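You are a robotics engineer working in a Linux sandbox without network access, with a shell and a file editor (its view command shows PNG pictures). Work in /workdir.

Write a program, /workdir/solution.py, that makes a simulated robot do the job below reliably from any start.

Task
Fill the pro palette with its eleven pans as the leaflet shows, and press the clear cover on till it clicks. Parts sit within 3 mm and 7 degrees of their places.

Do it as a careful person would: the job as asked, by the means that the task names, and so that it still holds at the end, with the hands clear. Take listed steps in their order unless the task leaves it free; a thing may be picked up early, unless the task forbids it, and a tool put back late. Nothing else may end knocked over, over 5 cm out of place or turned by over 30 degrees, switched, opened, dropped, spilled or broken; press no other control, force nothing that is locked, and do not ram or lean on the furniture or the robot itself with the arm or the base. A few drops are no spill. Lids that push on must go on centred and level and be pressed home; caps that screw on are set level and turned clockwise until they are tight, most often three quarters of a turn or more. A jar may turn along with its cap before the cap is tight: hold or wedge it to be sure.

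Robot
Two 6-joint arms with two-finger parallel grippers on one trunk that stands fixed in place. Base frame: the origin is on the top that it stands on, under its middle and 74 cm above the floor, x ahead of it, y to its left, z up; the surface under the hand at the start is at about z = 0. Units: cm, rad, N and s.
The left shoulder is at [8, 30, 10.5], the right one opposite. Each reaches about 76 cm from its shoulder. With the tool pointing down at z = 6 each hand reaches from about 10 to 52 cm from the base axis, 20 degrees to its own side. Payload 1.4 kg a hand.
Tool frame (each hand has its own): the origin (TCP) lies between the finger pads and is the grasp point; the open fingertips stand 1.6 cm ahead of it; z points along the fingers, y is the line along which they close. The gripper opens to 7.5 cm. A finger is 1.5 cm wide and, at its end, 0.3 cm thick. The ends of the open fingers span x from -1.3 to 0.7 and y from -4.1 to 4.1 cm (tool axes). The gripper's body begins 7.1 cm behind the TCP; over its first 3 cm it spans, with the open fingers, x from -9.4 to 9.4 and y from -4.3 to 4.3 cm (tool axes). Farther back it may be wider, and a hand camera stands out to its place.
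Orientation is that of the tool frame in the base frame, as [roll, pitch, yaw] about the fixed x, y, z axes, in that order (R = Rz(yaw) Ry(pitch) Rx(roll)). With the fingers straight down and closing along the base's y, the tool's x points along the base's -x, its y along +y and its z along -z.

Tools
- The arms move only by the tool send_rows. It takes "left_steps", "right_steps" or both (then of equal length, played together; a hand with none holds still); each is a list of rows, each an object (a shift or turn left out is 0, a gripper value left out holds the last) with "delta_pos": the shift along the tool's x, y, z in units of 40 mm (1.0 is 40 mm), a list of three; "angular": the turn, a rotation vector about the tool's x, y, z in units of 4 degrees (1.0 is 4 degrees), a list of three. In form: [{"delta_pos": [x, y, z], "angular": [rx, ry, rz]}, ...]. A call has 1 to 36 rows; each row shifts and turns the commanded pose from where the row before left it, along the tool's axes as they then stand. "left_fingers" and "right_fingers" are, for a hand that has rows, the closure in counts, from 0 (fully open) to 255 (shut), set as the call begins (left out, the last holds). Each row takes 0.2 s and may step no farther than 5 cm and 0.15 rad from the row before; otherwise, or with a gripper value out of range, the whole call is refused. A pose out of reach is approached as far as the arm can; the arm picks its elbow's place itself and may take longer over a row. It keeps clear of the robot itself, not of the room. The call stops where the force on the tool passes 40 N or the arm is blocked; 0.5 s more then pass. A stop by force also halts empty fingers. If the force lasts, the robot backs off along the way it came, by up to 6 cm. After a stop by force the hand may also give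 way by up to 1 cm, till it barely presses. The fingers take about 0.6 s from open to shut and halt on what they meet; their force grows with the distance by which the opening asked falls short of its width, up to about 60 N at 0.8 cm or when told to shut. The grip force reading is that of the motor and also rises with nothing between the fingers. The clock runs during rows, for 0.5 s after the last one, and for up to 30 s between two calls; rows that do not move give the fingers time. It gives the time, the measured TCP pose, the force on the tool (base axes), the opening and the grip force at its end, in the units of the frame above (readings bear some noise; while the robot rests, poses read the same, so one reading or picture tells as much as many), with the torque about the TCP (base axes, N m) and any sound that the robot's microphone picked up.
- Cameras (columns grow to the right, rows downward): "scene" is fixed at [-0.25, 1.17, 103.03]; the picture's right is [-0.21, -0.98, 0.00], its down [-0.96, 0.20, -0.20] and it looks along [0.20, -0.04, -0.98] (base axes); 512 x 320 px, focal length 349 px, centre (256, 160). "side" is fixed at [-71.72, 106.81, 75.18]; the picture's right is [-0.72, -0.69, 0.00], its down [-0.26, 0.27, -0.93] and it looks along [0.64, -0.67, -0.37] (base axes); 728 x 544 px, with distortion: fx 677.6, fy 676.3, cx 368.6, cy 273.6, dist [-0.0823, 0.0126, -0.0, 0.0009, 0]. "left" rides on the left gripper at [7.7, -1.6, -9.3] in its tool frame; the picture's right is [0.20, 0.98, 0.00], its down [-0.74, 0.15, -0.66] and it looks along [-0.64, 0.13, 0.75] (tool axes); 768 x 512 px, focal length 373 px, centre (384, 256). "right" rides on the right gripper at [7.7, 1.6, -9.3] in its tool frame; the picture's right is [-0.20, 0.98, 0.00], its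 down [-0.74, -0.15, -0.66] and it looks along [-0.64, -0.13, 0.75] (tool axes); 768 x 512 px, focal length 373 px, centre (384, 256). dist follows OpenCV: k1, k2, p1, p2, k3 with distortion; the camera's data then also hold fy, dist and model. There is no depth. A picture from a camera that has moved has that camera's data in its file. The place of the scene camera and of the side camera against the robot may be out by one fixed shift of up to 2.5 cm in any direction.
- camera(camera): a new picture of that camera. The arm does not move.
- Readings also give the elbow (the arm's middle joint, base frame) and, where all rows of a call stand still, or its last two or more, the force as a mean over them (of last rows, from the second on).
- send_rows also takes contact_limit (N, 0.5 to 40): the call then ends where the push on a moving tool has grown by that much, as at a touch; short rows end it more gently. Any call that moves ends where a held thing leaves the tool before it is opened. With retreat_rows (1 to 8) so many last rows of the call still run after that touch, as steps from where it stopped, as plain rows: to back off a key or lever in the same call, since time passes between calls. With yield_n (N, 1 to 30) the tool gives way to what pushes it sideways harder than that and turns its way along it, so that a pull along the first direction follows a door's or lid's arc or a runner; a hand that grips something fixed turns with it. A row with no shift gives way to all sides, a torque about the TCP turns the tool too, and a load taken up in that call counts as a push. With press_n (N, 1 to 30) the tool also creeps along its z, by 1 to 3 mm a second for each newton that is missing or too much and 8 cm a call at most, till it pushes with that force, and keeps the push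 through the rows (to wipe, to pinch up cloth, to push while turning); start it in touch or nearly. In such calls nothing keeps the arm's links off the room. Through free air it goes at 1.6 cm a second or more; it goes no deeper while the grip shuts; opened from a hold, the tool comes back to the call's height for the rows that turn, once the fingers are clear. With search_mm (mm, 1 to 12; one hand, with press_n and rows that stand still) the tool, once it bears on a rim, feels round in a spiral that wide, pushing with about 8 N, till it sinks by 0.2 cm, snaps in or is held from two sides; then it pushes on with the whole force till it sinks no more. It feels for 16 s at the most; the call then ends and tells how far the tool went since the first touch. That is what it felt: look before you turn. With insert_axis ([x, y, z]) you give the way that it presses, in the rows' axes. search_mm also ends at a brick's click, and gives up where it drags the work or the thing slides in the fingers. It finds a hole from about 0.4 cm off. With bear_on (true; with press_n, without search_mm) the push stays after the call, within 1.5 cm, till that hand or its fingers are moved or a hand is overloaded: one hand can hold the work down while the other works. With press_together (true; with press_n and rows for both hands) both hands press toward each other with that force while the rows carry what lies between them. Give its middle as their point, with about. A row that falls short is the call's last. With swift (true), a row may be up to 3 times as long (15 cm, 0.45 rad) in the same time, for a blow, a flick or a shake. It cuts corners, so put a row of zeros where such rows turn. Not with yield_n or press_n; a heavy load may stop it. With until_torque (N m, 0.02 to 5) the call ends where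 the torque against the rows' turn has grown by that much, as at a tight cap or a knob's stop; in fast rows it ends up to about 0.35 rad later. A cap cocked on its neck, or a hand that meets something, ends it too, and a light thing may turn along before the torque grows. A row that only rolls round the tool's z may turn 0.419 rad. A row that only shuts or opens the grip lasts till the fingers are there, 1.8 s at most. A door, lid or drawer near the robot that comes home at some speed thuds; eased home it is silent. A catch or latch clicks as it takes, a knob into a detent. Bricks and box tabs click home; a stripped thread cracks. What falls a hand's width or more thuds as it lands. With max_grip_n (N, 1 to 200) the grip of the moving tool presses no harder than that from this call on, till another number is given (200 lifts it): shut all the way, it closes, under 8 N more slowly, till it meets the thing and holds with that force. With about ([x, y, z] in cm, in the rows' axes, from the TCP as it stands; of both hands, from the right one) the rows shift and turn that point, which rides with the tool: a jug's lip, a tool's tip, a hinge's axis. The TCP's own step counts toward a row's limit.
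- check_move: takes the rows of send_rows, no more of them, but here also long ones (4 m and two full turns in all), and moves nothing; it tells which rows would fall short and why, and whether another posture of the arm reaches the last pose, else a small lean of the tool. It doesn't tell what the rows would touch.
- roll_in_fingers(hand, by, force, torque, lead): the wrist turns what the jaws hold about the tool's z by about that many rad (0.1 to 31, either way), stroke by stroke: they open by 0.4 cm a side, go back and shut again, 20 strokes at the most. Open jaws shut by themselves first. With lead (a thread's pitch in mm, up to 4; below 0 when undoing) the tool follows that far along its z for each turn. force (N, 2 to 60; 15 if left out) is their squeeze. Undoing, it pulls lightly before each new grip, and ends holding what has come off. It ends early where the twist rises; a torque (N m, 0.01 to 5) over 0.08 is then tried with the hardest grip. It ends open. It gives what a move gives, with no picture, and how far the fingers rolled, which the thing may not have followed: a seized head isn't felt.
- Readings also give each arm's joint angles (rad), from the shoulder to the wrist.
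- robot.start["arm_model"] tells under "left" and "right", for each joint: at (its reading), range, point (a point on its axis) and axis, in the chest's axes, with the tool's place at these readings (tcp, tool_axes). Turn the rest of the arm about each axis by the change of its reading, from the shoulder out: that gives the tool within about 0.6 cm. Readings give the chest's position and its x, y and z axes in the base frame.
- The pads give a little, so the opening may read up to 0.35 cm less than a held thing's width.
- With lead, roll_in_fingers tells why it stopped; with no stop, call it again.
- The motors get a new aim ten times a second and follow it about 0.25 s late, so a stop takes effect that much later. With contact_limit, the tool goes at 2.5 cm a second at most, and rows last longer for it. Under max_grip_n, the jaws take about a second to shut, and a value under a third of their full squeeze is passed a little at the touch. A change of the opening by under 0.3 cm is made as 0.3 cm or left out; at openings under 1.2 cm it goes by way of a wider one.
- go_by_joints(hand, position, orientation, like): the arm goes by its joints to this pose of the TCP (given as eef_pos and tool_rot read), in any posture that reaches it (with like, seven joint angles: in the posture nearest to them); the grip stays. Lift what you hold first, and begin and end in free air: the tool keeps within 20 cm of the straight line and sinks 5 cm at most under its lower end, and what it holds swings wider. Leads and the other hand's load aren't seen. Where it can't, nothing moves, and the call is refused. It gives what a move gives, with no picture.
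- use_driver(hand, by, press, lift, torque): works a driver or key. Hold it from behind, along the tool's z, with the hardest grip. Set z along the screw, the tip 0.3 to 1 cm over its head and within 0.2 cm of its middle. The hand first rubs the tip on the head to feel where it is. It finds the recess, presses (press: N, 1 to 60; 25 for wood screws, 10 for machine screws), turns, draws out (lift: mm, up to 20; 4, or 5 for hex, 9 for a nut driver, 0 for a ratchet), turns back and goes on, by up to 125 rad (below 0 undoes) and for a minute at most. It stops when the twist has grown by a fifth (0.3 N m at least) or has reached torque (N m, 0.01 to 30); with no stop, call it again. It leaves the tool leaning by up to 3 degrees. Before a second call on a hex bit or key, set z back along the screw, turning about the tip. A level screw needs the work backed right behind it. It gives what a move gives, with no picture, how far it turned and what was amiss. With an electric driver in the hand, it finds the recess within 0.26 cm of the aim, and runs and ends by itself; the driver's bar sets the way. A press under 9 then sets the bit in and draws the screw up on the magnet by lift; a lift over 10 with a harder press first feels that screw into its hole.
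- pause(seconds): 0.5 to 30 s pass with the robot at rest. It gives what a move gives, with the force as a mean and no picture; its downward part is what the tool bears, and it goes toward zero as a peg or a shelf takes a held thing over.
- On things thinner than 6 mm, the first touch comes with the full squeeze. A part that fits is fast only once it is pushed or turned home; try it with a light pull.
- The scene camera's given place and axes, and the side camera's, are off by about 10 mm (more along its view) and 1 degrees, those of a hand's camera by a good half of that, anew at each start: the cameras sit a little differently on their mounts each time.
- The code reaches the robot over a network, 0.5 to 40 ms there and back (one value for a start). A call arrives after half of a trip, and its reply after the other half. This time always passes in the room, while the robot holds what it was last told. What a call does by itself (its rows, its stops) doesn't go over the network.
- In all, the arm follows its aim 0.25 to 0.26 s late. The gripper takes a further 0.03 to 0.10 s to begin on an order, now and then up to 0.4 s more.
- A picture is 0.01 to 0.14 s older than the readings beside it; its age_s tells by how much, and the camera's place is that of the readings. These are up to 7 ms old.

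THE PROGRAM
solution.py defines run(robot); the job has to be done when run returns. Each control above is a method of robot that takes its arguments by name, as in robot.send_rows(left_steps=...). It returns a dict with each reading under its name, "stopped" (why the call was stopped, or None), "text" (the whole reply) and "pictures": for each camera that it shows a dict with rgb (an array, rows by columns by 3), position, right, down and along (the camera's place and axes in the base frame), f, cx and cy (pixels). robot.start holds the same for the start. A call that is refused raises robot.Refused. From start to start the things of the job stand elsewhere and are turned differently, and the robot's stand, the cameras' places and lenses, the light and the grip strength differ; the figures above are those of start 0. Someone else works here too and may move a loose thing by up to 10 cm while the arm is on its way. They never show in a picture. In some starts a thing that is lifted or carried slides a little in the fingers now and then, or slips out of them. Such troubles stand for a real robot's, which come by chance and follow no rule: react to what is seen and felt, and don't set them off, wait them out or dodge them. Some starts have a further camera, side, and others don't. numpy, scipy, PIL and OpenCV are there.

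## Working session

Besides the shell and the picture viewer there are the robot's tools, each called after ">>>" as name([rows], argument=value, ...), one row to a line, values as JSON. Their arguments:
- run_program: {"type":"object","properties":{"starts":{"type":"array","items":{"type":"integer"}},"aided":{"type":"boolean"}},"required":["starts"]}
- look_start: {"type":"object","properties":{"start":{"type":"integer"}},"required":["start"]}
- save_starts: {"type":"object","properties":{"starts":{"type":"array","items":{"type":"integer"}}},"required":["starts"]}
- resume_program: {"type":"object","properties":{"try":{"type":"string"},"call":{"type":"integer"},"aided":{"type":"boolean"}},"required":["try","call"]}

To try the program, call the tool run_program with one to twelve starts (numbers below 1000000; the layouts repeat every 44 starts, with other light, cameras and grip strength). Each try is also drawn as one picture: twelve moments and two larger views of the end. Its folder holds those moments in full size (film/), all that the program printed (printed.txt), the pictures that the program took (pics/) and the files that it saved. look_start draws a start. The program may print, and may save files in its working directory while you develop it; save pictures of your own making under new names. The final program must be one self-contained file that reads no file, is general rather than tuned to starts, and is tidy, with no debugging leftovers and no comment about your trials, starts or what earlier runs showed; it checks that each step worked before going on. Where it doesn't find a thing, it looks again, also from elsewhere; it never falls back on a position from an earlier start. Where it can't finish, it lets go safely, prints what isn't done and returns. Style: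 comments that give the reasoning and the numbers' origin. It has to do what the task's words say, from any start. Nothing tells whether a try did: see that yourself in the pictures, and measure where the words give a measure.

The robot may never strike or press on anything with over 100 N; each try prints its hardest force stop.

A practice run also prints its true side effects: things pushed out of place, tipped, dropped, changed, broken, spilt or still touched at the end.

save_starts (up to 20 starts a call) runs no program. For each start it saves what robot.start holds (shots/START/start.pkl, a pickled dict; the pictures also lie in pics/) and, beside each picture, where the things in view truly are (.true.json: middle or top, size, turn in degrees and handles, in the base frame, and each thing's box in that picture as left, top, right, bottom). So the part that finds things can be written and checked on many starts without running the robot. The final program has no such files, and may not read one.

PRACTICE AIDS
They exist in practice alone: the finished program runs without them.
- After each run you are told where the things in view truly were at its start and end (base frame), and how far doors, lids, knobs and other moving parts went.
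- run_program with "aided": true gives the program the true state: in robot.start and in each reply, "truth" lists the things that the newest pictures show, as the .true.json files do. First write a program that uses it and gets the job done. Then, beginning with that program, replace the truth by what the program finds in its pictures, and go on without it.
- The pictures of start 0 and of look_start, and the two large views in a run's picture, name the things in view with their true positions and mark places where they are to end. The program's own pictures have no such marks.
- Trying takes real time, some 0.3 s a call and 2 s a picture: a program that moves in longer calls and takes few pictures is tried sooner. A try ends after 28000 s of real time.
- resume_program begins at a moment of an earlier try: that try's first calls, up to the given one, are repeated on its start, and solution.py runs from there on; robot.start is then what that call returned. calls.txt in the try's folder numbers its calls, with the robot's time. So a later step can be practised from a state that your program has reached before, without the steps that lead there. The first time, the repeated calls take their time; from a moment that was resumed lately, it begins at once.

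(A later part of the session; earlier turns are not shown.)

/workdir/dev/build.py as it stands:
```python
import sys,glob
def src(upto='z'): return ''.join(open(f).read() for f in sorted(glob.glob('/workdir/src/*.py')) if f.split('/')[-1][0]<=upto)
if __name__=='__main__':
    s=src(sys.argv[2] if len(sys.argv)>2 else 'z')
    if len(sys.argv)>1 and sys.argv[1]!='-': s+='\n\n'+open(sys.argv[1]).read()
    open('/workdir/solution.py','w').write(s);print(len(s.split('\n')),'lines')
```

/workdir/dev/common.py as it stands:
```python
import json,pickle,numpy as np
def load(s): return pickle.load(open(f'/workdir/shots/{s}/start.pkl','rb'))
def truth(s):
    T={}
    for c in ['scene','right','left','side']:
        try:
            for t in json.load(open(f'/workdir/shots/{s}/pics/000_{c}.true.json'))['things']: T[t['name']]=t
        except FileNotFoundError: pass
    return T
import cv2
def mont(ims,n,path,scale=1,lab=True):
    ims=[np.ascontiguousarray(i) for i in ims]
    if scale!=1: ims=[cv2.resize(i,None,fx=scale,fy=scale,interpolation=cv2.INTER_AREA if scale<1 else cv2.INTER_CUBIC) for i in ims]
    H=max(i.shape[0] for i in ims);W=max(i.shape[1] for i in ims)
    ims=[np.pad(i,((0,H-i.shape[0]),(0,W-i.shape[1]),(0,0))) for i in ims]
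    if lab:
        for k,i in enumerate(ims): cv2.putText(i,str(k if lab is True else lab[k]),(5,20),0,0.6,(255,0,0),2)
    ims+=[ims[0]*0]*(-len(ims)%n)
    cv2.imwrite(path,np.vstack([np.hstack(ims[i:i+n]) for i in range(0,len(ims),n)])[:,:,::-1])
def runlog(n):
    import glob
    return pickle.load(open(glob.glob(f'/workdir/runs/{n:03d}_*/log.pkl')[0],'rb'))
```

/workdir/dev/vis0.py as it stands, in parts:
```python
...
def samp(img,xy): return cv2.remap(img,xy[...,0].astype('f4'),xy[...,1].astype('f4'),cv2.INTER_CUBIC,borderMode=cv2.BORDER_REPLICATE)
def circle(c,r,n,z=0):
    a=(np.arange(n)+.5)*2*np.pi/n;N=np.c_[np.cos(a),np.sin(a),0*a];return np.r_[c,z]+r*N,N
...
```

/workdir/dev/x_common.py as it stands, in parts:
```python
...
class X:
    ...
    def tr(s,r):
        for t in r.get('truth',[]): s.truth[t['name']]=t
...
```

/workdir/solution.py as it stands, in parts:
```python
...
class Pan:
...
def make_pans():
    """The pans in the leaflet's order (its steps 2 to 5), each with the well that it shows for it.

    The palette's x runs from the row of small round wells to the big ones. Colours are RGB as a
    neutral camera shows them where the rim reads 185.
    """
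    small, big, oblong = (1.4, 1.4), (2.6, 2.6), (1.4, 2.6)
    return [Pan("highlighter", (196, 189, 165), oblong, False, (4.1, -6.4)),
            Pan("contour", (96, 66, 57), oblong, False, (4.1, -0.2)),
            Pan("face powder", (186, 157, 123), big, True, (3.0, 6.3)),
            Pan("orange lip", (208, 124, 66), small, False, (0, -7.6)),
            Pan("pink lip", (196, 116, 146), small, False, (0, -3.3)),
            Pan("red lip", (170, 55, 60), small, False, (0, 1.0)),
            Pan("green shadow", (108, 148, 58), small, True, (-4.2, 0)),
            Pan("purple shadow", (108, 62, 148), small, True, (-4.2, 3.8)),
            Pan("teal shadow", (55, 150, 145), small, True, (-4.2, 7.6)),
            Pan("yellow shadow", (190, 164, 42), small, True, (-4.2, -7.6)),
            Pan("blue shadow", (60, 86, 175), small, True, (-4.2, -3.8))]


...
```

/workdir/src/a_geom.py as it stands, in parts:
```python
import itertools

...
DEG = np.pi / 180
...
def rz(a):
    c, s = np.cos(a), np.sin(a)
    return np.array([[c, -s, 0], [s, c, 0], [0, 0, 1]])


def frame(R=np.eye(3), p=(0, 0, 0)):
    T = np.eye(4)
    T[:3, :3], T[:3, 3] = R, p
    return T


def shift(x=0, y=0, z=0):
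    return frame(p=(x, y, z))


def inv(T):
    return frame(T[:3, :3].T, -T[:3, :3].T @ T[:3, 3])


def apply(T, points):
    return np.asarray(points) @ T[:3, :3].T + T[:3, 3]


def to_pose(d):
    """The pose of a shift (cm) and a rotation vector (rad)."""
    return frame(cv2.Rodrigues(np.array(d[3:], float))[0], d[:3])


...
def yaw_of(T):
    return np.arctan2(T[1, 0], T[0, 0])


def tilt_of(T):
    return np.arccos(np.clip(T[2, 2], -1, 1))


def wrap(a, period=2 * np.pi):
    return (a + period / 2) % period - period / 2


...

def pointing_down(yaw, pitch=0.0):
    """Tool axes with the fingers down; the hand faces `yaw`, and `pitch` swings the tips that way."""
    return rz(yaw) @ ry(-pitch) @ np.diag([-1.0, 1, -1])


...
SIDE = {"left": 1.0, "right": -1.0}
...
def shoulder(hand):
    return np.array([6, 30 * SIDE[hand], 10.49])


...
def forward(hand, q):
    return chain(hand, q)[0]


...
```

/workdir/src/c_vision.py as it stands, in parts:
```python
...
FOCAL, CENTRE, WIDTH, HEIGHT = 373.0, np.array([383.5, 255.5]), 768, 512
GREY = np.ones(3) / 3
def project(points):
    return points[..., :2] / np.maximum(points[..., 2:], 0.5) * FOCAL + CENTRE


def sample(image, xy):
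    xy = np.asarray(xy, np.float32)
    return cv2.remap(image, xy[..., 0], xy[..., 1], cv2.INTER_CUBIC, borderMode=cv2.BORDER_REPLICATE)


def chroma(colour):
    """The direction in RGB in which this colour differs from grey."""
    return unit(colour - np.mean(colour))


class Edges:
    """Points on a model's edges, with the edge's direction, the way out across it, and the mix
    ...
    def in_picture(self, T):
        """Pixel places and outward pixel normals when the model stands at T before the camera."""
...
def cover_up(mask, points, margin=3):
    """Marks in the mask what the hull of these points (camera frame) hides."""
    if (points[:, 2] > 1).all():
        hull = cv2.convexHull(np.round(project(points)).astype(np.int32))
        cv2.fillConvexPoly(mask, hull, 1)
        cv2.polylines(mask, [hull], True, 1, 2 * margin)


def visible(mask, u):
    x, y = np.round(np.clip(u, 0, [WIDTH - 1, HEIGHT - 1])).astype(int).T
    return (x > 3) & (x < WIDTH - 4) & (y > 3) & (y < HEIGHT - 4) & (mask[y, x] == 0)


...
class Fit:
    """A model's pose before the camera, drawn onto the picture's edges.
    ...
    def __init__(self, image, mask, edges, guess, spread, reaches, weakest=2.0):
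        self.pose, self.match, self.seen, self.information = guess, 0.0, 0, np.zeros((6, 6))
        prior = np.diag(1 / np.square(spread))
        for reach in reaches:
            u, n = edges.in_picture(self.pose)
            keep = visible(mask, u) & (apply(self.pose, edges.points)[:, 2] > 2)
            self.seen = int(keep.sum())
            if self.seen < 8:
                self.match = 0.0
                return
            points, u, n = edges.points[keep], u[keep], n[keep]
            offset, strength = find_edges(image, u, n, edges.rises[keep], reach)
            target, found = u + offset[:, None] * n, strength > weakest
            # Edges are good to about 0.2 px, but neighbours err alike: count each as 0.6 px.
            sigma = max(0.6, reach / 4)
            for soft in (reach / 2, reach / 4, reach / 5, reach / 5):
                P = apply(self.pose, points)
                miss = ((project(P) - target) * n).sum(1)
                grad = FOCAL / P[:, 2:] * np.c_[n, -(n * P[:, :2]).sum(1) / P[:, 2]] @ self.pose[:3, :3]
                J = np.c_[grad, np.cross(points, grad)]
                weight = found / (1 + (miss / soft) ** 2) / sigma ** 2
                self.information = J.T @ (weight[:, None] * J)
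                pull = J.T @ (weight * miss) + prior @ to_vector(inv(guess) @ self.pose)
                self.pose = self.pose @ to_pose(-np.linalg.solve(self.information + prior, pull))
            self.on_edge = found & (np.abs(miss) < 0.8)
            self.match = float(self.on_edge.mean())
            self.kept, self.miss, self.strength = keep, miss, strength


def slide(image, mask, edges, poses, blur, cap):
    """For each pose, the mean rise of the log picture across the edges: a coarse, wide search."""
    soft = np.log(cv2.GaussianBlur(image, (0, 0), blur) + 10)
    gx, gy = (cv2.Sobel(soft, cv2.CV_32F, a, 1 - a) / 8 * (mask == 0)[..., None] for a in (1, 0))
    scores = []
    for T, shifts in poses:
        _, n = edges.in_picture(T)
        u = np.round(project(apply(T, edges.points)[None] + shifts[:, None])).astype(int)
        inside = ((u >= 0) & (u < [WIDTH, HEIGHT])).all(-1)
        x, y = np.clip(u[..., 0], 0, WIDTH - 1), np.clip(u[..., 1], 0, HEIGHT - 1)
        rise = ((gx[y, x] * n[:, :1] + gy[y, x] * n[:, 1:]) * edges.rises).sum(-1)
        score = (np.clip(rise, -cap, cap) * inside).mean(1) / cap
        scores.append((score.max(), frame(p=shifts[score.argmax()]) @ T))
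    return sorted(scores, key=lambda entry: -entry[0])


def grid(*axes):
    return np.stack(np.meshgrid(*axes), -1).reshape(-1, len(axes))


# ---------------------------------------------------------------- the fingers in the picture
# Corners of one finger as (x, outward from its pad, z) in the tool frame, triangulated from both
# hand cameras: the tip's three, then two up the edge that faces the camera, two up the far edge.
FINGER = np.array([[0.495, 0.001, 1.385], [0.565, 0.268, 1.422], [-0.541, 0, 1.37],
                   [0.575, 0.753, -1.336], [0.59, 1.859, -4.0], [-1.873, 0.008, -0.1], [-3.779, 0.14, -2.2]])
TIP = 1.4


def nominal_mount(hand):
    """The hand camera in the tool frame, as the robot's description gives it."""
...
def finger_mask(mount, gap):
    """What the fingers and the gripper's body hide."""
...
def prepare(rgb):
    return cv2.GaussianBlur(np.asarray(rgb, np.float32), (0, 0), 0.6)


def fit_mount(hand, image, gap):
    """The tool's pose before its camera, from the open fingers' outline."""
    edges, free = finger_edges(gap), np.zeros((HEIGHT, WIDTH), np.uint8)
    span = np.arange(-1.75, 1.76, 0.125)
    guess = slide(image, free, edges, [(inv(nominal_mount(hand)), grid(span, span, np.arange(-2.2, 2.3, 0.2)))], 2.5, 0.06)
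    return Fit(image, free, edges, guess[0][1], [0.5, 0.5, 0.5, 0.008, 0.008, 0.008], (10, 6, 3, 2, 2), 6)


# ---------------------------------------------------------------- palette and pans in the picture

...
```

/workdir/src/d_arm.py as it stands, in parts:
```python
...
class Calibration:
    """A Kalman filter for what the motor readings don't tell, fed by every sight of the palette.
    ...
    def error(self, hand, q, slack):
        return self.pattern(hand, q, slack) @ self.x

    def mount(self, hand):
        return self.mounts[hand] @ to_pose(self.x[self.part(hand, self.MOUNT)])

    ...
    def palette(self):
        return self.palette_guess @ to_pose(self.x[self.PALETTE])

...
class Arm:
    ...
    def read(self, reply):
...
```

View /workdir/dev/a.png

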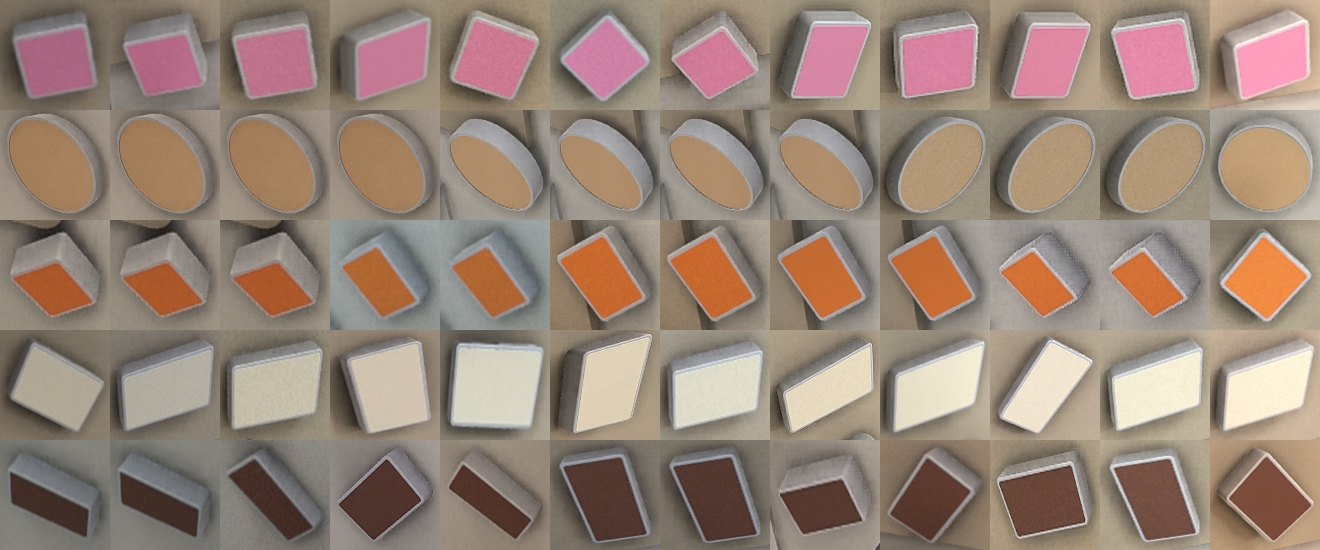

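```bash
cd /workdir/src; python - <<'E'
s=open('b_things.py').read()
a=s.index('    return [Pan("highlighter"');b=s.index('def circle')
s=s[:a]+'''    return [Pan("highlighter", (218, 213, 197), oblong, False, (4.1, -6.4)),
            Pan("contour", (82, 56, 47), oblong, False, (4.1, -0.2)),
            Pan("face powder", (174, 147, 117), big, True, (3.0, 6.3)),
            Pan("orange lip", (190, 106, 51), small, False, (0, -7.6)),
            Pan("pink lip", (203, 126, 164), small, False, (0, -3.3)),
            Pan("red lip", (148, 47, 53), small, False, (0, 1.0)),
            Pan("green shadow", (89, 119, 47), small, True, (-4.2, 0)),
            Pan("purple shadow", (97, 60, 144), small, True, (-4.2, 3.8)),
            Pan("teal shadow", (43, 133, 134), small, True, (-4.2, 7.6)),
            Pan("yellow shadow", (200, 173, 49), small, True, (-4.2, -7.6)),
            Pan("blue shadow", (49, 69, 148), small, True, (-4.2, -3.8))]


'''+s[b:]
open('b_things.py','w').write(s)
E
cat > b_things.py <<'E'


# ---------------------------------------------------------------- the things
# Sizes (cm) were measured in hand-camera pictures. Each thing's frame has z up and its origin in
# the middle of its top face; the leaflet's lies in the middle of its foot.

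BOARD_TOP = 0.8
BOARD_HALF, BOARD_MIDDLE = (14.0, 28.0), 5.0   # its brackets hold the palette 5 cm off its middle
PALETTE_TOP = 2.8
INSERT_HALF = (6.265, 9.465)      # the palette's raised middle, which holds the wells
CASE_HALF = (6.6, 9.8)            # the palette's outline, and the cover's
CASE_EDGE = 0.95                  # how far under the top that outline shows
PAN_HEIGHT = 1.4
PAN_RIM = 0.15                    # bare metal round the colour
WELL_PLAY = 0.04                  # a well is this much wider than its pan on each side
SEAT_DEPTH = 0.6                  # how far a pan sinks into its well, and the cover over the insert
COVER_HEIGHT = 2.0                # without its handle
BAND_WIDTH = 0.32                 # the gold frame on its top
HANDLE_HALF, HANDLE_HEIGHT = (0.8, 2.25), 1.4
GOLD = np.array([178.0, 155, 88])
LEAFLET_HALF, LEAFLET_LENGTH, LEAFLET_LEAN = 21.0, 30.7, 30 * DEG
# The leaflet's eight pictures: from, to (to the left), from, to (up the sheet), darkness.
LEAFLET_PRINT = [(11.3, 20, 3, 11.3, 0.45), (1, 9.4, 3.5, 7.5, 0.3), (-9.2, -0.9, 5.2, 9.7, 0.6),
                 (-19.7, -10.6, 3.9, 10, 0.65), (11, 19, 17.2, 22, 0.8), (1, 9.3, 16.9, 22, 0.45),
                 (-9.2, -0.9, 16.9, 22, 0.45), (-19.2, -10.9, 16.9, 22, 0.45)]


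def circle(radius, z=0.0, count=40):
    """Points on an outline and their outward normals."""
    a = (np.arange(count) + 0.5) * 2 * np.pi / count
    out = np.c_[np.cos(a), np.sin(a), np.zeros(count)]
    return radius * out + [0, 0, z], out


def rectangle(half_x, half_y, z=0.0, count=10, corner=0.3):
    """As circle(), with `count` points a side and none within `corner` of a corner."""
    points, normals = [], []
    for nx, ny in ((1, 0), (0, 1), (-1, 0), (0, -1)):
        along = np.linspace(-1, 1, count)[:, None] * ((half_y if nx else half_x) - corner)
        points.append([nx * half_x, ny * half_y, z] + along * [-ny, nx, 0])
        normals.append(np.tile([nx, ny, 0.0], (count, 1)))
    return np.vstack(points), np.vstack(normals)


class Part:
    """A pan or the cover: a flat block that has a seat on the palette."""

    def __init__(self, name, colour, half, height, seat, is_round=False):
        self.name, self.colour, self.half, self.height = name, np.array(colour, float), half, height
        self.is_round = is_round
        self.seat = shift(*seat, height - SEAT_DEPTH)  # its pose in the palette's frame when it is home
        self.pose = None                               # where it was last seen, in the base frame
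        self.range = np.inf                            # and from how far
        self.seated = False

    def outline(self, grow=0.0, z=0.0):
        if self.is_round:
            return circle(self.half[0] + grow, z)
        return rectangle(self.half[0] + grow, self.half[1] + grow, z)

    def hull(self, grow=0.0):
        if self.is_round:
            ring = circle(self.half[0] + grow, 0, 12)[0]
        else:
            ring = rectangle(self.half[0] + grow, self.half[1] + grow, 0, 4, 0)[0]
        return np.vstack([ring, ring - [0, 0, self.height]])

    @property
    def symmetry(self):
        """The turns about z after which it looks the same."""
        count = 24 if self.is_round else 4 if self.half[0] == self.half[1] else 2
        return np.arange(count) * 2 * np.pi / count


def make_pans():
    """The pans in the leaflet's order (its steps 2 to 5), each with the well that it shows for it.

    The palette's x runs from the row of small round wells to the big ones. The colours are RGB
    in pictures that are balanced so that the fingers come out grey.
    """
    small, big, oblong = (1.4, 1.4), (2.6, 2.6), (1.4, 2.6)
    table = [("highlighter", (218, 213, 197), oblong, (4.1, -6.4), False),
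             ("contour", (82, 56, 47), oblong, (4.1, -0.2), False),
             ("face powder", (174, 147, 117), big, (3.0, 6.3), True),
             ("orange lip", (190, 106, 51), small, (0, -7.6), False),
             ("pink lip", (203, 126, 164), small, (0, -3.3), False),
             ("red lip", (148, 47, 53), small, (0, 1.0), False),
             ("green shadow", (89, 119, 47), small, (-4.2, 0), True),
             ("purple shadow", (97, 60, 144), small, (-4.2, 3.8), True),
             ("teal shadow", (43, 133, 134), small, (-4.2, 7.6), True),
             ("yellow shadow", (200, 173, 49), small, (-4.2, -7.6), True),
             ("blue shadow", (49, 69, 148), small, (-4.2, -3.8), True)]
    return [Part(name + " pan", colour, half, PAN_HEIGHT, well, is_round) for name, colour, half, well, is_round in table]


def on_leaflet(left, up):
    """Points of the leaning sheet in the leaflet's frame."""
    return np.c_[up * np.sin(LEAFLET_LEAN), left, up * np.cos(LEAFLET_LEAN)]
E
python - <<'E'
s=open('/workdir/src/c_vision.py').read()
s=s[:s.index('# ---------------------------------------------------------------- palette and pans in the picture')].rstrip()+'\n'
s=s.replace("            self.kept, self.miss, self.strength = keep, miss, strength\n","").replace("            self.on_edge = found & (np.abs(miss) < 0.8)\n            self.match = float(self.on_edge.mean())\n","            self.match = float(np.mean(found & (np.abs(miss) < 0.8)))\n")
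s=s.replace('''def grid(*axes):
    return np.stack(np.meshgrid(*axes), -1).reshape(-1, len(axes))


''','')
open('/workdir/src/c_vision.py','w').write(s)
s=open('/workdir/src/a_geom.py').read()
s=s.replace('''def pointing_down''','''def grid(*axes):
    return np.stack(np.meshgrid(*axes), -1).reshape(-1, len(axes))


def span(half, step):
    return np.arange(-round(half / step), round(half / step) + 1) * step


def level(T):
    return frame(rz(yaw_of(T)), T[:3, 3])


def pointing_down''')
open('/workdir/src/a_geom.py','w').write(s)
s=open('/workdir/src/c_vision.py').read()
s=s.replace('''    span = np.arange(-1.75, 1.76, 0.125)
    guess = slide(image, free, edges, [(inv(nominal_mount(hand)), grid(span, span, np.arange(-2.2, 2.3, 0.2)))], 2.5, 0.06)
    return Fit(image, free, edges, guess[0][1], [0.5, 0.5, 0.5, 0.008, 0.008, 0.008], (10, 6, 3, 2, 2), 6)
''','''    shifts = grid(span(1.75, 0.125), span(1.75, 0.125), span(2.2, 0.2))
    guess = slide(image, free, edges, [inv(nominal_mount(hand))], shifts, 2.5, 0.06)
    return Fit(image, free, edges, guess, [0.5, 0.5, 0.5, 0.008, 0.008, 0.008], (10, 6, 3, 2, 2), 6)
''')
a=s.index('def slide');b=s.index('# ---------------------------------------------------------------- the fingers')
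s=s[:a]+'''def slide(image, mask, edges, poses, shifts, blur, cap):
    """A coarse, wide search: which of these poses, shifted, has the picture rise most across the edges."""
    soft = np.log(cv2.GaussianBlur(image, (0, 0), blur) + 10)
    gx, gy = (cv2.Sobel(soft, cv2.CV_32F, a, 1 - a) / 8 * (mask == 0)[..., None] for a in (1, 0))
    best, best_score = poses[0], -np.inf
    for T in poses:
        n = edges.in_picture(T)[1]
        u = project(apply(T, edges.points)[None] + shifts[:, None]).astype(np.float32)
        along_x, along_y = (cv2.remap(g, u[..., 0], u[..., 1], cv2.INTER_NEAREST) for g in (gx, gy))
        rise = np.einsum("ijk,jk->ij", along_x, n[:, :1] * edges.rises) + np.einsum("ijk,jk->ij", along_y, n[:, 1:] * edges.rises)
        score = np.clip(rise, -cap, cap).mean(1)
        if score.max() > best_score:
            best, best_score = frame(p=shifts[score.argmax()]) @ T, score.max()
    return best


'''+s[b:]
open('/workdir/src/c_vision.py','w').write(s)
E
cat > e_find.py <<'E'


# ---------------------------------------------------------------- finding things

class View:
    """A hand-camera picture, white-balanced on the grey fingers, with the readings that go with it."""

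    def __init__(self, arm, rgb):
        self.hand, self.calibration, self.q, self.slack = arm.hand, arm.calibration, arm.q, arm.slack
        self.mask = finger_mask(self.calibration.mount(self.hand), arm.gap)
        image = prepare(rgb)
        white = image[:400][cv2.erode(self.mask, np.ones((25, 25), np.uint8))[:400] > 0].mean(0)
        self.image = image * (white.mean() / white)
        self.light = np.percentile(self.image[self.mask == 0].mean(1), 85)

    @property
    def camera(self):
        q = self.q + self.calibration.error(self.hand, self.q, self.slack)
        return forward(self.hand, q) @ self.calibration.mount(self.hand)

    @functools.cached_property
    def linear(self):
        """Blur mixes light, not pixel values: at this gamma a colour's edge shows where it truly is."""
        return 200 * (np.maximum(self.image, 0) / 200) ** 1.6

    def on_plane(self, pixels, z):
        """Where the rays through these pixels meet a level plane (far off if they miss it)."""
        camera = self.camera
        rays = np.c_[(pixels - CENTRE) / FOCAL, np.ones(len(pixels))] @ camera[:3, :3].T
        return camera[:3, 3] + rays * (z - camera[2, 3]) / np.minimum(rays[:, 2:], -0.01)

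    def scan(self, evidence, points, weights, places, yaws):
        """For a model stood at each yaw and place on the table, the evidence at its points."""
        back = inv(self.camera)
        evidence = (evidence * (self.mask == 0)).astype(np.float32)
        origins = apply(back, np.c_[places, np.zeros(len(places))]).astype(np.float32)
        scores = []
        for yaw in yaws:
            P = origins[:, None] + (points @ (back[:3, :3] @ rz(yaw)).T).astype(np.float32)
            u = np.where(P[..., 2:] > 2, project(P), -9).astype(np.float32)
            scores.append(cv2.remap(evidence, u[..., 0], u[..., 1], cv2.INTER_NEAREST) @ weights)
        return np.array(scores)


def workplace(step):
    """Places on the table that an arm can reach (60 cm from its axis, with the hand tilted out)."""
    places = grid(np.arange(-6, 64, step), span(72, step))
    reach = np.min([np.linalg.norm(places - shoulder(hand)[:2], axis=1) for hand in SIDE], 0)
    return places[(reach < 60) & (reach > 8)]


def best_places(scores, places, yaws, count):
    """The best (score, place, yaw) of a scan, clearly apart from each other."""
    scores, best = scores.copy(), []
    for _ in range(count):
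        i, j = np.unravel_index(scores.argmax(), scores.shape)
        best.append((scores[i, j], places[j], yaws[i]))
        scores[np.ix_(np.abs(wrap(yaws - yaws[i], np.pi)) < 0.4, np.linalg.norm(places - places[j], axis=1) < 4)] = -np.inf
    return best


def spread_of(fit):
    """How well the picture alone fixes a fit's place (cm)."""
    return np.sqrt(np.trace(np.linalg.inv(fit.information + np.diag([1e-2] * 3 + [1e2] * 3))[:3, :3]))


def palette_edges(pans, eye):
    """The palette's outline as seen from `eye` (its frame), its empty wells and its seated pans."""
    rims = [(INSERT_HALF, 0, 0.4), (CASE_HALF, -CASE_EDGE, 0.5), (CASE_HALF, BOARD_TOP - PALETTE_TOP, 2.2)]
    rims = [Edges(*rectangle(*half, z, 20, corner), GREY) for half, z, corner in rims]
    # On each side only the rim that stands out farthest, seen from there, meets the light board.
    outermost = np.argmax([((rim.points - eye) * rim.out).sum(1) / (eye[2] - rim.points[:, 2]) for rim in rims], 0)
    edges = rims[0][outermost == 0] + rims[1][outermost == 1] + rims[2][outermost == 2]
    for pan in pans:
        if pan.seated:  # it has play in its well, so it counts for less than the well would
            points, out = pan.outline(-PAN_RIM)
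            edges += Edges(apply(pan.seat, points), out, -chroma(pan.colour))[::3]
        else:
            points, out = pan.outline(WELL_PLAY, SEAT_DEPTH - PAN_HEIGHT)
            edges += Edges(apply(pan.seat, points), out, GREY)
    return edges


def fit_palette(view, pans, guess, mask, reaches):
    edges = palette_edges(pans, inv(guess)[:3, 3])
    behind_pans = np.zeros_like(mask)
    for pan in pans:
        if pan.seated:
            cover_up(behind_pans, apply(guess @ pan.seat, pan.hull(0.1)))
    edges = edges[visible(behind_pans, edges.in_picture(guess)[0]) | (edges.points[:, 2] > 0)]
    return Fit(view.image, mask, edges, guess, [1, 1, 1, 0.06, 0.06, 0.06], reaches, view.light / 100)


def refit_palette(view, pans, guess, mask):
    """The palette's fit from a guess that may be 3 cm and 8 degrees out."""
    edges = palette_edges(pans, inv(guess)[:3, 3])[::3]
    turned = [guess @ frame(rz(yaw)) for yaw in span(8, 2) * DEG]
    guess = slide(view.image, mask, edges, turned, grid(span(3, 0.25), span(3, 0.25), span(2.4, 1.2)), 2, 0.04)
    return fit_palette(view, pans, guess, mask, (10, 7, 5, 3, 2, 2))


def find_palette(view, pans):
    """A dark oblong with a light surround, proved by its wells. Returns its fit, or None."""
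    dark = np.clip((0.62 - cv2.GaussianBlur(view.image[..., 0], (0, 0), 3) / view.light) / 0.15, -1, 1)
    inside = np.c_[grid(span(5.4, 1.8), span(8.4, 2.1)), np.full(63, PALETTE_TOP)]
    around = rectangle(CASE_HALF[0] + 2.2, CASE_HALF[1] + 2.2, BOARD_TOP + 1, 12, 0.5)[0]
    weights = np.r_[np.full(len(inside), 0.6 / len(inside)), np.full(len(around), -0.4 / len(around))]
    places, yaws = workplace(1.5), np.arange(-90, 90, 10) * DEG
    for score, place, yaw in best_places(view.scan(dark, np.vstack([inside, around]), weights, places, yaws), places, yaws, 2):
        for turn in (0, np.pi) if score > 0.45 else ():
            fit = refit_palette(view, pans, inv(view.camera) @ frame(rz(yaw + turn), (*place, PALETTE_TOP)), view.mask)
            if fit.match > 0.68 and fit.seen > 200:
                return fit
    return None


def find_leaflet(views):
    """The leaflet's pose, from its pattern of dark pictures in all these views; or None."""
    left, up = grid(span(27, 1.5), np.arange(1.5, 26, 1.5)).T
    printed = sum(dark * (left > a) * (left < b) * (up > c) * (up < d) for a, b, c, d, dark in LEAFLET_PRINT)
    points, weights = on_leaflet(left, up), (printed - printed.mean()) / np.sum((printed - printed.mean()) ** 2)
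    darkness = []
    for view in views:
        grey = cv2.GaussianBlur(view.image.mean(2), (0, 0), 3)
        darkness.append(np.clip(1 - grey / np.maximum(cv2.dilate(grey, np.ones((91, 91), np.uint8)), 1), 0, 0.6) - 0.15)
    places, yaws = grid(np.arange(36, 62, 1.5), span(48, 1.5)), span(12, 6) * DEG
    for step in (0.4, None):
        scores = sum(view.scan(dark, points, weights, places, yaws) for view, dark in zip(views, darkness))
        score, place, yaw = best_places(scores, places, yaws, 1)[0]
        if step:
            places, yaws = place + grid(span(2, step), span(2, step)), yaw + span(4.5, 1.5) * DEG
    return frame(rz(yaw), (*place, 0)), score


def fit_cover(view, guess, spread, reaches):
    """Fits both edges of the gold band; the clear body itself hardly shows."""
    inner = np.array(CASE_HALF) - BAND_WIDTH
    edges = Edges(*rectangle(*CASE_HALF, 0, 30, 0.5), -chroma(GOLD)) + Edges(*rectangle(*inner, 0, 30, 0.5), chroma(GOLD))
    return Fit(view.image, view.mask, edges, guess, spread, reaches, view.light / 120)


def find_cover(view, places, height):
    """A thin gold frame at about this height. Returns its fit, or None."""
    gold = (view.image @ chroma(GOLD).astype(np.float32)) / (view.image.mean(2) + 20)
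    band = np.clip(cv2.morphologyEx(cv2.GaussianBlur(gold, (0, 0), 1), cv2.MORPH_TOPHAT, np.ones((23, 23), np.uint8)) / 0.09 - 0.4, 0, 1)
    points = rectangle(*CASE_HALF, height, 16, 0.5)[0]
    weights, yaws = np.full(len(points), 1 / len(points)), np.arange(-90, 90, 6) * DEG
    wide, narrow = (cv2.GaussianBlur(cv2.dilate(band, np.ones((k, k), np.uint8)), (0, 0), k / 4) - 0.3 for k in (19, 7))
    best = None
    for score, place, yaw in best_places(view.scan(wide, points, weights, places, yaws), places, yaws, 4):
        if score < 0.12:
            break
        near, turns = place + grid(span(1.6, 0.2), span(1.6, 0.2)), yaw + span(6, 1.5) * DEG
        _, place, yaw = best_places(view.scan(narrow, points, weights, near, turns), near, turns, 1)[0]
        guess = inv(view.camera) @ frame(rz(yaw), (*place, height))
        fit = fit_cover(view, guess, [1, 1, 0.6, 0.06, 0.06, 0.08], (16, 12, 8, 5, 3, 2, 2))
        if fit.match > 0.65 and fit.seen > 100 and spread_of(fit) < 0.5:
            if best is None or fit.match ** 2 * fit.seen > best.match ** 2 * best.seen:
                best = fit
    return best


def tint(colour):
    """A colour's hue and saturation as a point in a plane, whatever its brightness."""
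    r, g, b = colour / max(np.mean(colour), 1)
    return np.array([r - (g + b) / 2, 0.866 * (g - b)])


def tint_error(pan, colour):
    """Under 1 for the pan's own colour: hue holds to a few degrees and saturation to a tenth."""
    own = tint(pan.colour)
    return np.linalg.norm(tint(colour) - own) / (0.06 + 0.24 * np.linalg.norm(own))


def inlay_edges(pan):
    return Edges(*pan.outline(-PAN_RIM), -chroma(pan.colour))


def fit_pan(view, pan, guess, shift_by, lift_by, tilt_by, reaches):
    """Fits the edge between a pan's colour and its metal rim."""
    spread = [shift_by, shift_by, lift_by, tilt_by, tilt_by, 1e-3 if pan.is_round else 0.3]
    weakest = 0.6 + 0.025 * np.linalg.norm(pan.colour - pan.colour.mean())
    fit = Fit(view.linear, view.mask, inlay_edges(pan), guess, spread, reaches, weakest)
    inner = project(apply(fit.pose, pan.outline(-0.7)[0]))
    inner = inner[visible(view.mask, inner)]
    if len(inner) < 10 or fit.seen < 16 or tint_error(pan, np.median(sample(view.image, inner[None])[0], 0)) > 1:
        fit.match = 0.0
    return fit


def even_patches(view):
    """The outline and colour of each patch of even colour, at three tolerances."""
    soft = cv2.GaussianBlur(view.image, (0, 0), 0.9)
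    slope = np.hypot(cv2.Sobel(soft, cv2.CV_32F, 1, 0), cv2.Sobel(soft, cv2.CV_32F, 0, 1)).max(2) / 8 / view.light
    for limit in (0.018, 0.009, 0.04):
        even = cv2.morphologyEx(((slope < limit) & (view.mask == 0)).astype(np.uint8), cv2.MORPH_OPEN, np.ones((2, 2), np.uint8))
        _, labels, boxes, _ = cv2.connectedComponentsWithStats(even, connectivity=4)
        for label, (x, y, w, h, area) in enumerate(boxes):
            if label and 20 < area < 60000 and area > 0.25 * w * h:
                patch = labels[y:y + h, x:x + w] == label
                outline = cv2.convexHull(cv2.findNonZero(patch.astype(np.uint8)))[:, 0] + [x, y]
                yield outline, np.median(soft[y:y + h, x:x + w][patch], 0)


def find_pans(view, pans, ground, hidden):
    """Each of these pans that shows in the view, with its pose in the base frame.

    ground(point) is the height of what a pan would lie on there; hidden(eye, point) rules out
    places behind the leaflet, whose print shows pans too.
    """
    camera, found = view.camera, {}
    for outline, colour in even_patches(view):
        for pan in pans:
            if tint_error(pan, colour) > 1 or (pan in found and found[pan].match > 0.9):
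                continue
            middle = view.on_plane(outline, BOARD_TOP + PAN_HEIGHT).mean(0)
            top = ground(middle) + PAN_HEIGHT
            (x, y), size, angle = cv2.minAreaRect(view.on_plane(outline, top)[:, :2].astype(np.float32))
            middle = np.array([x, y, top])
            distance = np.linalg.norm(middle - camera[:3, 3])
            # The patch lacks the blurred border, some 3 px wide.
            scale = (np.sort(size) + 6 * distance / FOCAL) / (2 * np.array(pan.half))
            if distance > 60 or scale[0] < 0.45 or scale[1] < 0.6 or scale.max() > 1.8 or hidden(camera[:3, 3], middle):
                continue
            guess = inv(camera) @ frame(rz((angle + 90 * (size[0] > size[1])) * DEG), middle)
            fit = fit_lying_pan(view, pan, guess)
            if fit.match > max(0.72, found[pan].match if pan in found else 0):
                found[pan] = fit
    return {pan: camera @ fit.pose for pan, fit in found.items()}


def fit_lying_pan(view, pan, guess):
    """Most pans lie flat, but one may lean on the board's edge or on the rim of a well."""
    reach = int(np.clip(0.45 * FOCAL / guess[2, 3], 4, 12))
    reaches = (reach, reach, (reach + 2) // 2, 2, 2)
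    flat = fit_pan(view, pan, guess, 1, 0.4, 0.015, reaches)
    free = fit_pan(view, pan, flat.pose, 1, 0.5, 0.3, reaches[2:])
    if flat.match > 0.85 and (free.match < flat.match - 0.1 or tilt_of(view.camera @ free.pose) < 5 * DEG):
        return flat
    for way in np.arange(4) * np.pi / 2 if free.match < 0.9 else ():
        leaning = guess @ to_pose([0, 0, 0, 0.45 * np.cos(way), 0.45 * np.sin(way), 0])
        free = max(free, fit_pan(view, pan, leaning, 1, 0.5, 0.3, reaches), key=lambda fit: fit.match)
    return free if tilt_of(view.camera @ free.pose) < 55 * DEG else flat
E
sed -i 's/^import itertools/import functools\nimport itertools/' a_geom.py
cd /workdir/dev; cat > t8.py <<'E'
from build import src
from common import *
exec(src('e'));np.set_printoptions(precision=2,suppress=True,linewidth=170)
import time,types
MM=pickle.load(open('mounts.pkl','rb'));pans=make_pans();tt=0;ims=[];n=0;E=[]
for (s,h),M in MM.items():
    if s==27: continue
    d=load(s);cal=Calibration();cal.mounts[h]=M;arm=Arm(types.SimpleNamespace(start=d),h,cal);v=View(arm,d['pictures'][h]['rgb']);tr=truth(s)
    lf=tr['palette leaflet'];LF=frame(rz((lf['yaw']+90)*DEG),lf['centre'][:2]+[0])@shift(-9.9)
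    def hidden(e,p):
        e,p=apply(inv(LF),[e,p]);f=lambda p:p[0]-p[2]*np.tan(LEAFLET_LEAN)
        if f(p)<0: return False
        return abs((e+(p-e)*f(e)/(f(e)-f(p)))[1])<23
    t=time.time();F=find_pans(v,pans,lambda p:.4,hidden);tt+=time.time()-t
    th={t['name']:t for t in json.load(open(f'/workdir/shots/{s}/pics/000_{h}.true.json'))['things']}
    for p in pans:
        t=th.get(p.name);vis=False
        if t and 'box' in t:
            l,tp,r,b=t['box'];vis=not(l<1 or tp<1 or r>766 or v.mask[tp:b,l:r].any())
        if p in F:
            e=F[p][:3,3]-tr[p.name]['centre']-[0,0,.7];n+=1;E.append(np.r_[e,tilt_of(F[p])/DEG-tr[p.name]['tilt']])
            if np.linalg.norm(e)>4 or abs(E[-1][3])>9:
                print('far',s,h,p.name,e,round(tilt_of(F[p])/DEG),tr[p.name]['tilt']);u=project(apply(inv(v.camera),F[p][:3,3])).astype(int);ims.append(cv2.resize(d['pictures'][h]['rgb'][max(u[1]-50,0):u[1]+50,max(u[0]-50,0):u[0]+50],(160,160)))
        elif vis: print('miss',s,h,p.name,t['centre'],t['tilt']);ims.append(cv2.resize(d['pictures'][h]['rgb'][max(tp-8,0):b+8,max(l-8,0):r+8],(160,160)))
print(n,tt/len(MM),np.std(E,0));mont(ims,8,'a.png')
E
python t8.py
```

```text
far 5 left highlighter pan [22.9  70.94 -0.63] 43 0
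far 10 left highlighter pan [18.81 61.96 -0.25] 45 0
far 13 left highlighter pan [10.52 81.55 -0.74] 32 0
far 16 left highlighter pan [29.31 13.17 -0.38] 26 0
far 20 right highlighter pan [-0.25 -0.07 -0.11] 13 0
far 25 left highlighter pan [30.37 23.72 -0.19] 23 0
far 31 right highlighter pan [ -7.51 -23.05  -0.4 ] 30 0
far 37 left highlighter pan [15.95 82.85 -0.53] 29 0
far 42 left highlighter pan [31.27 17.36 -0.51] 5 0
172 0.23529707193374633 [ 4.81 11.65  0.41  6.64]
```

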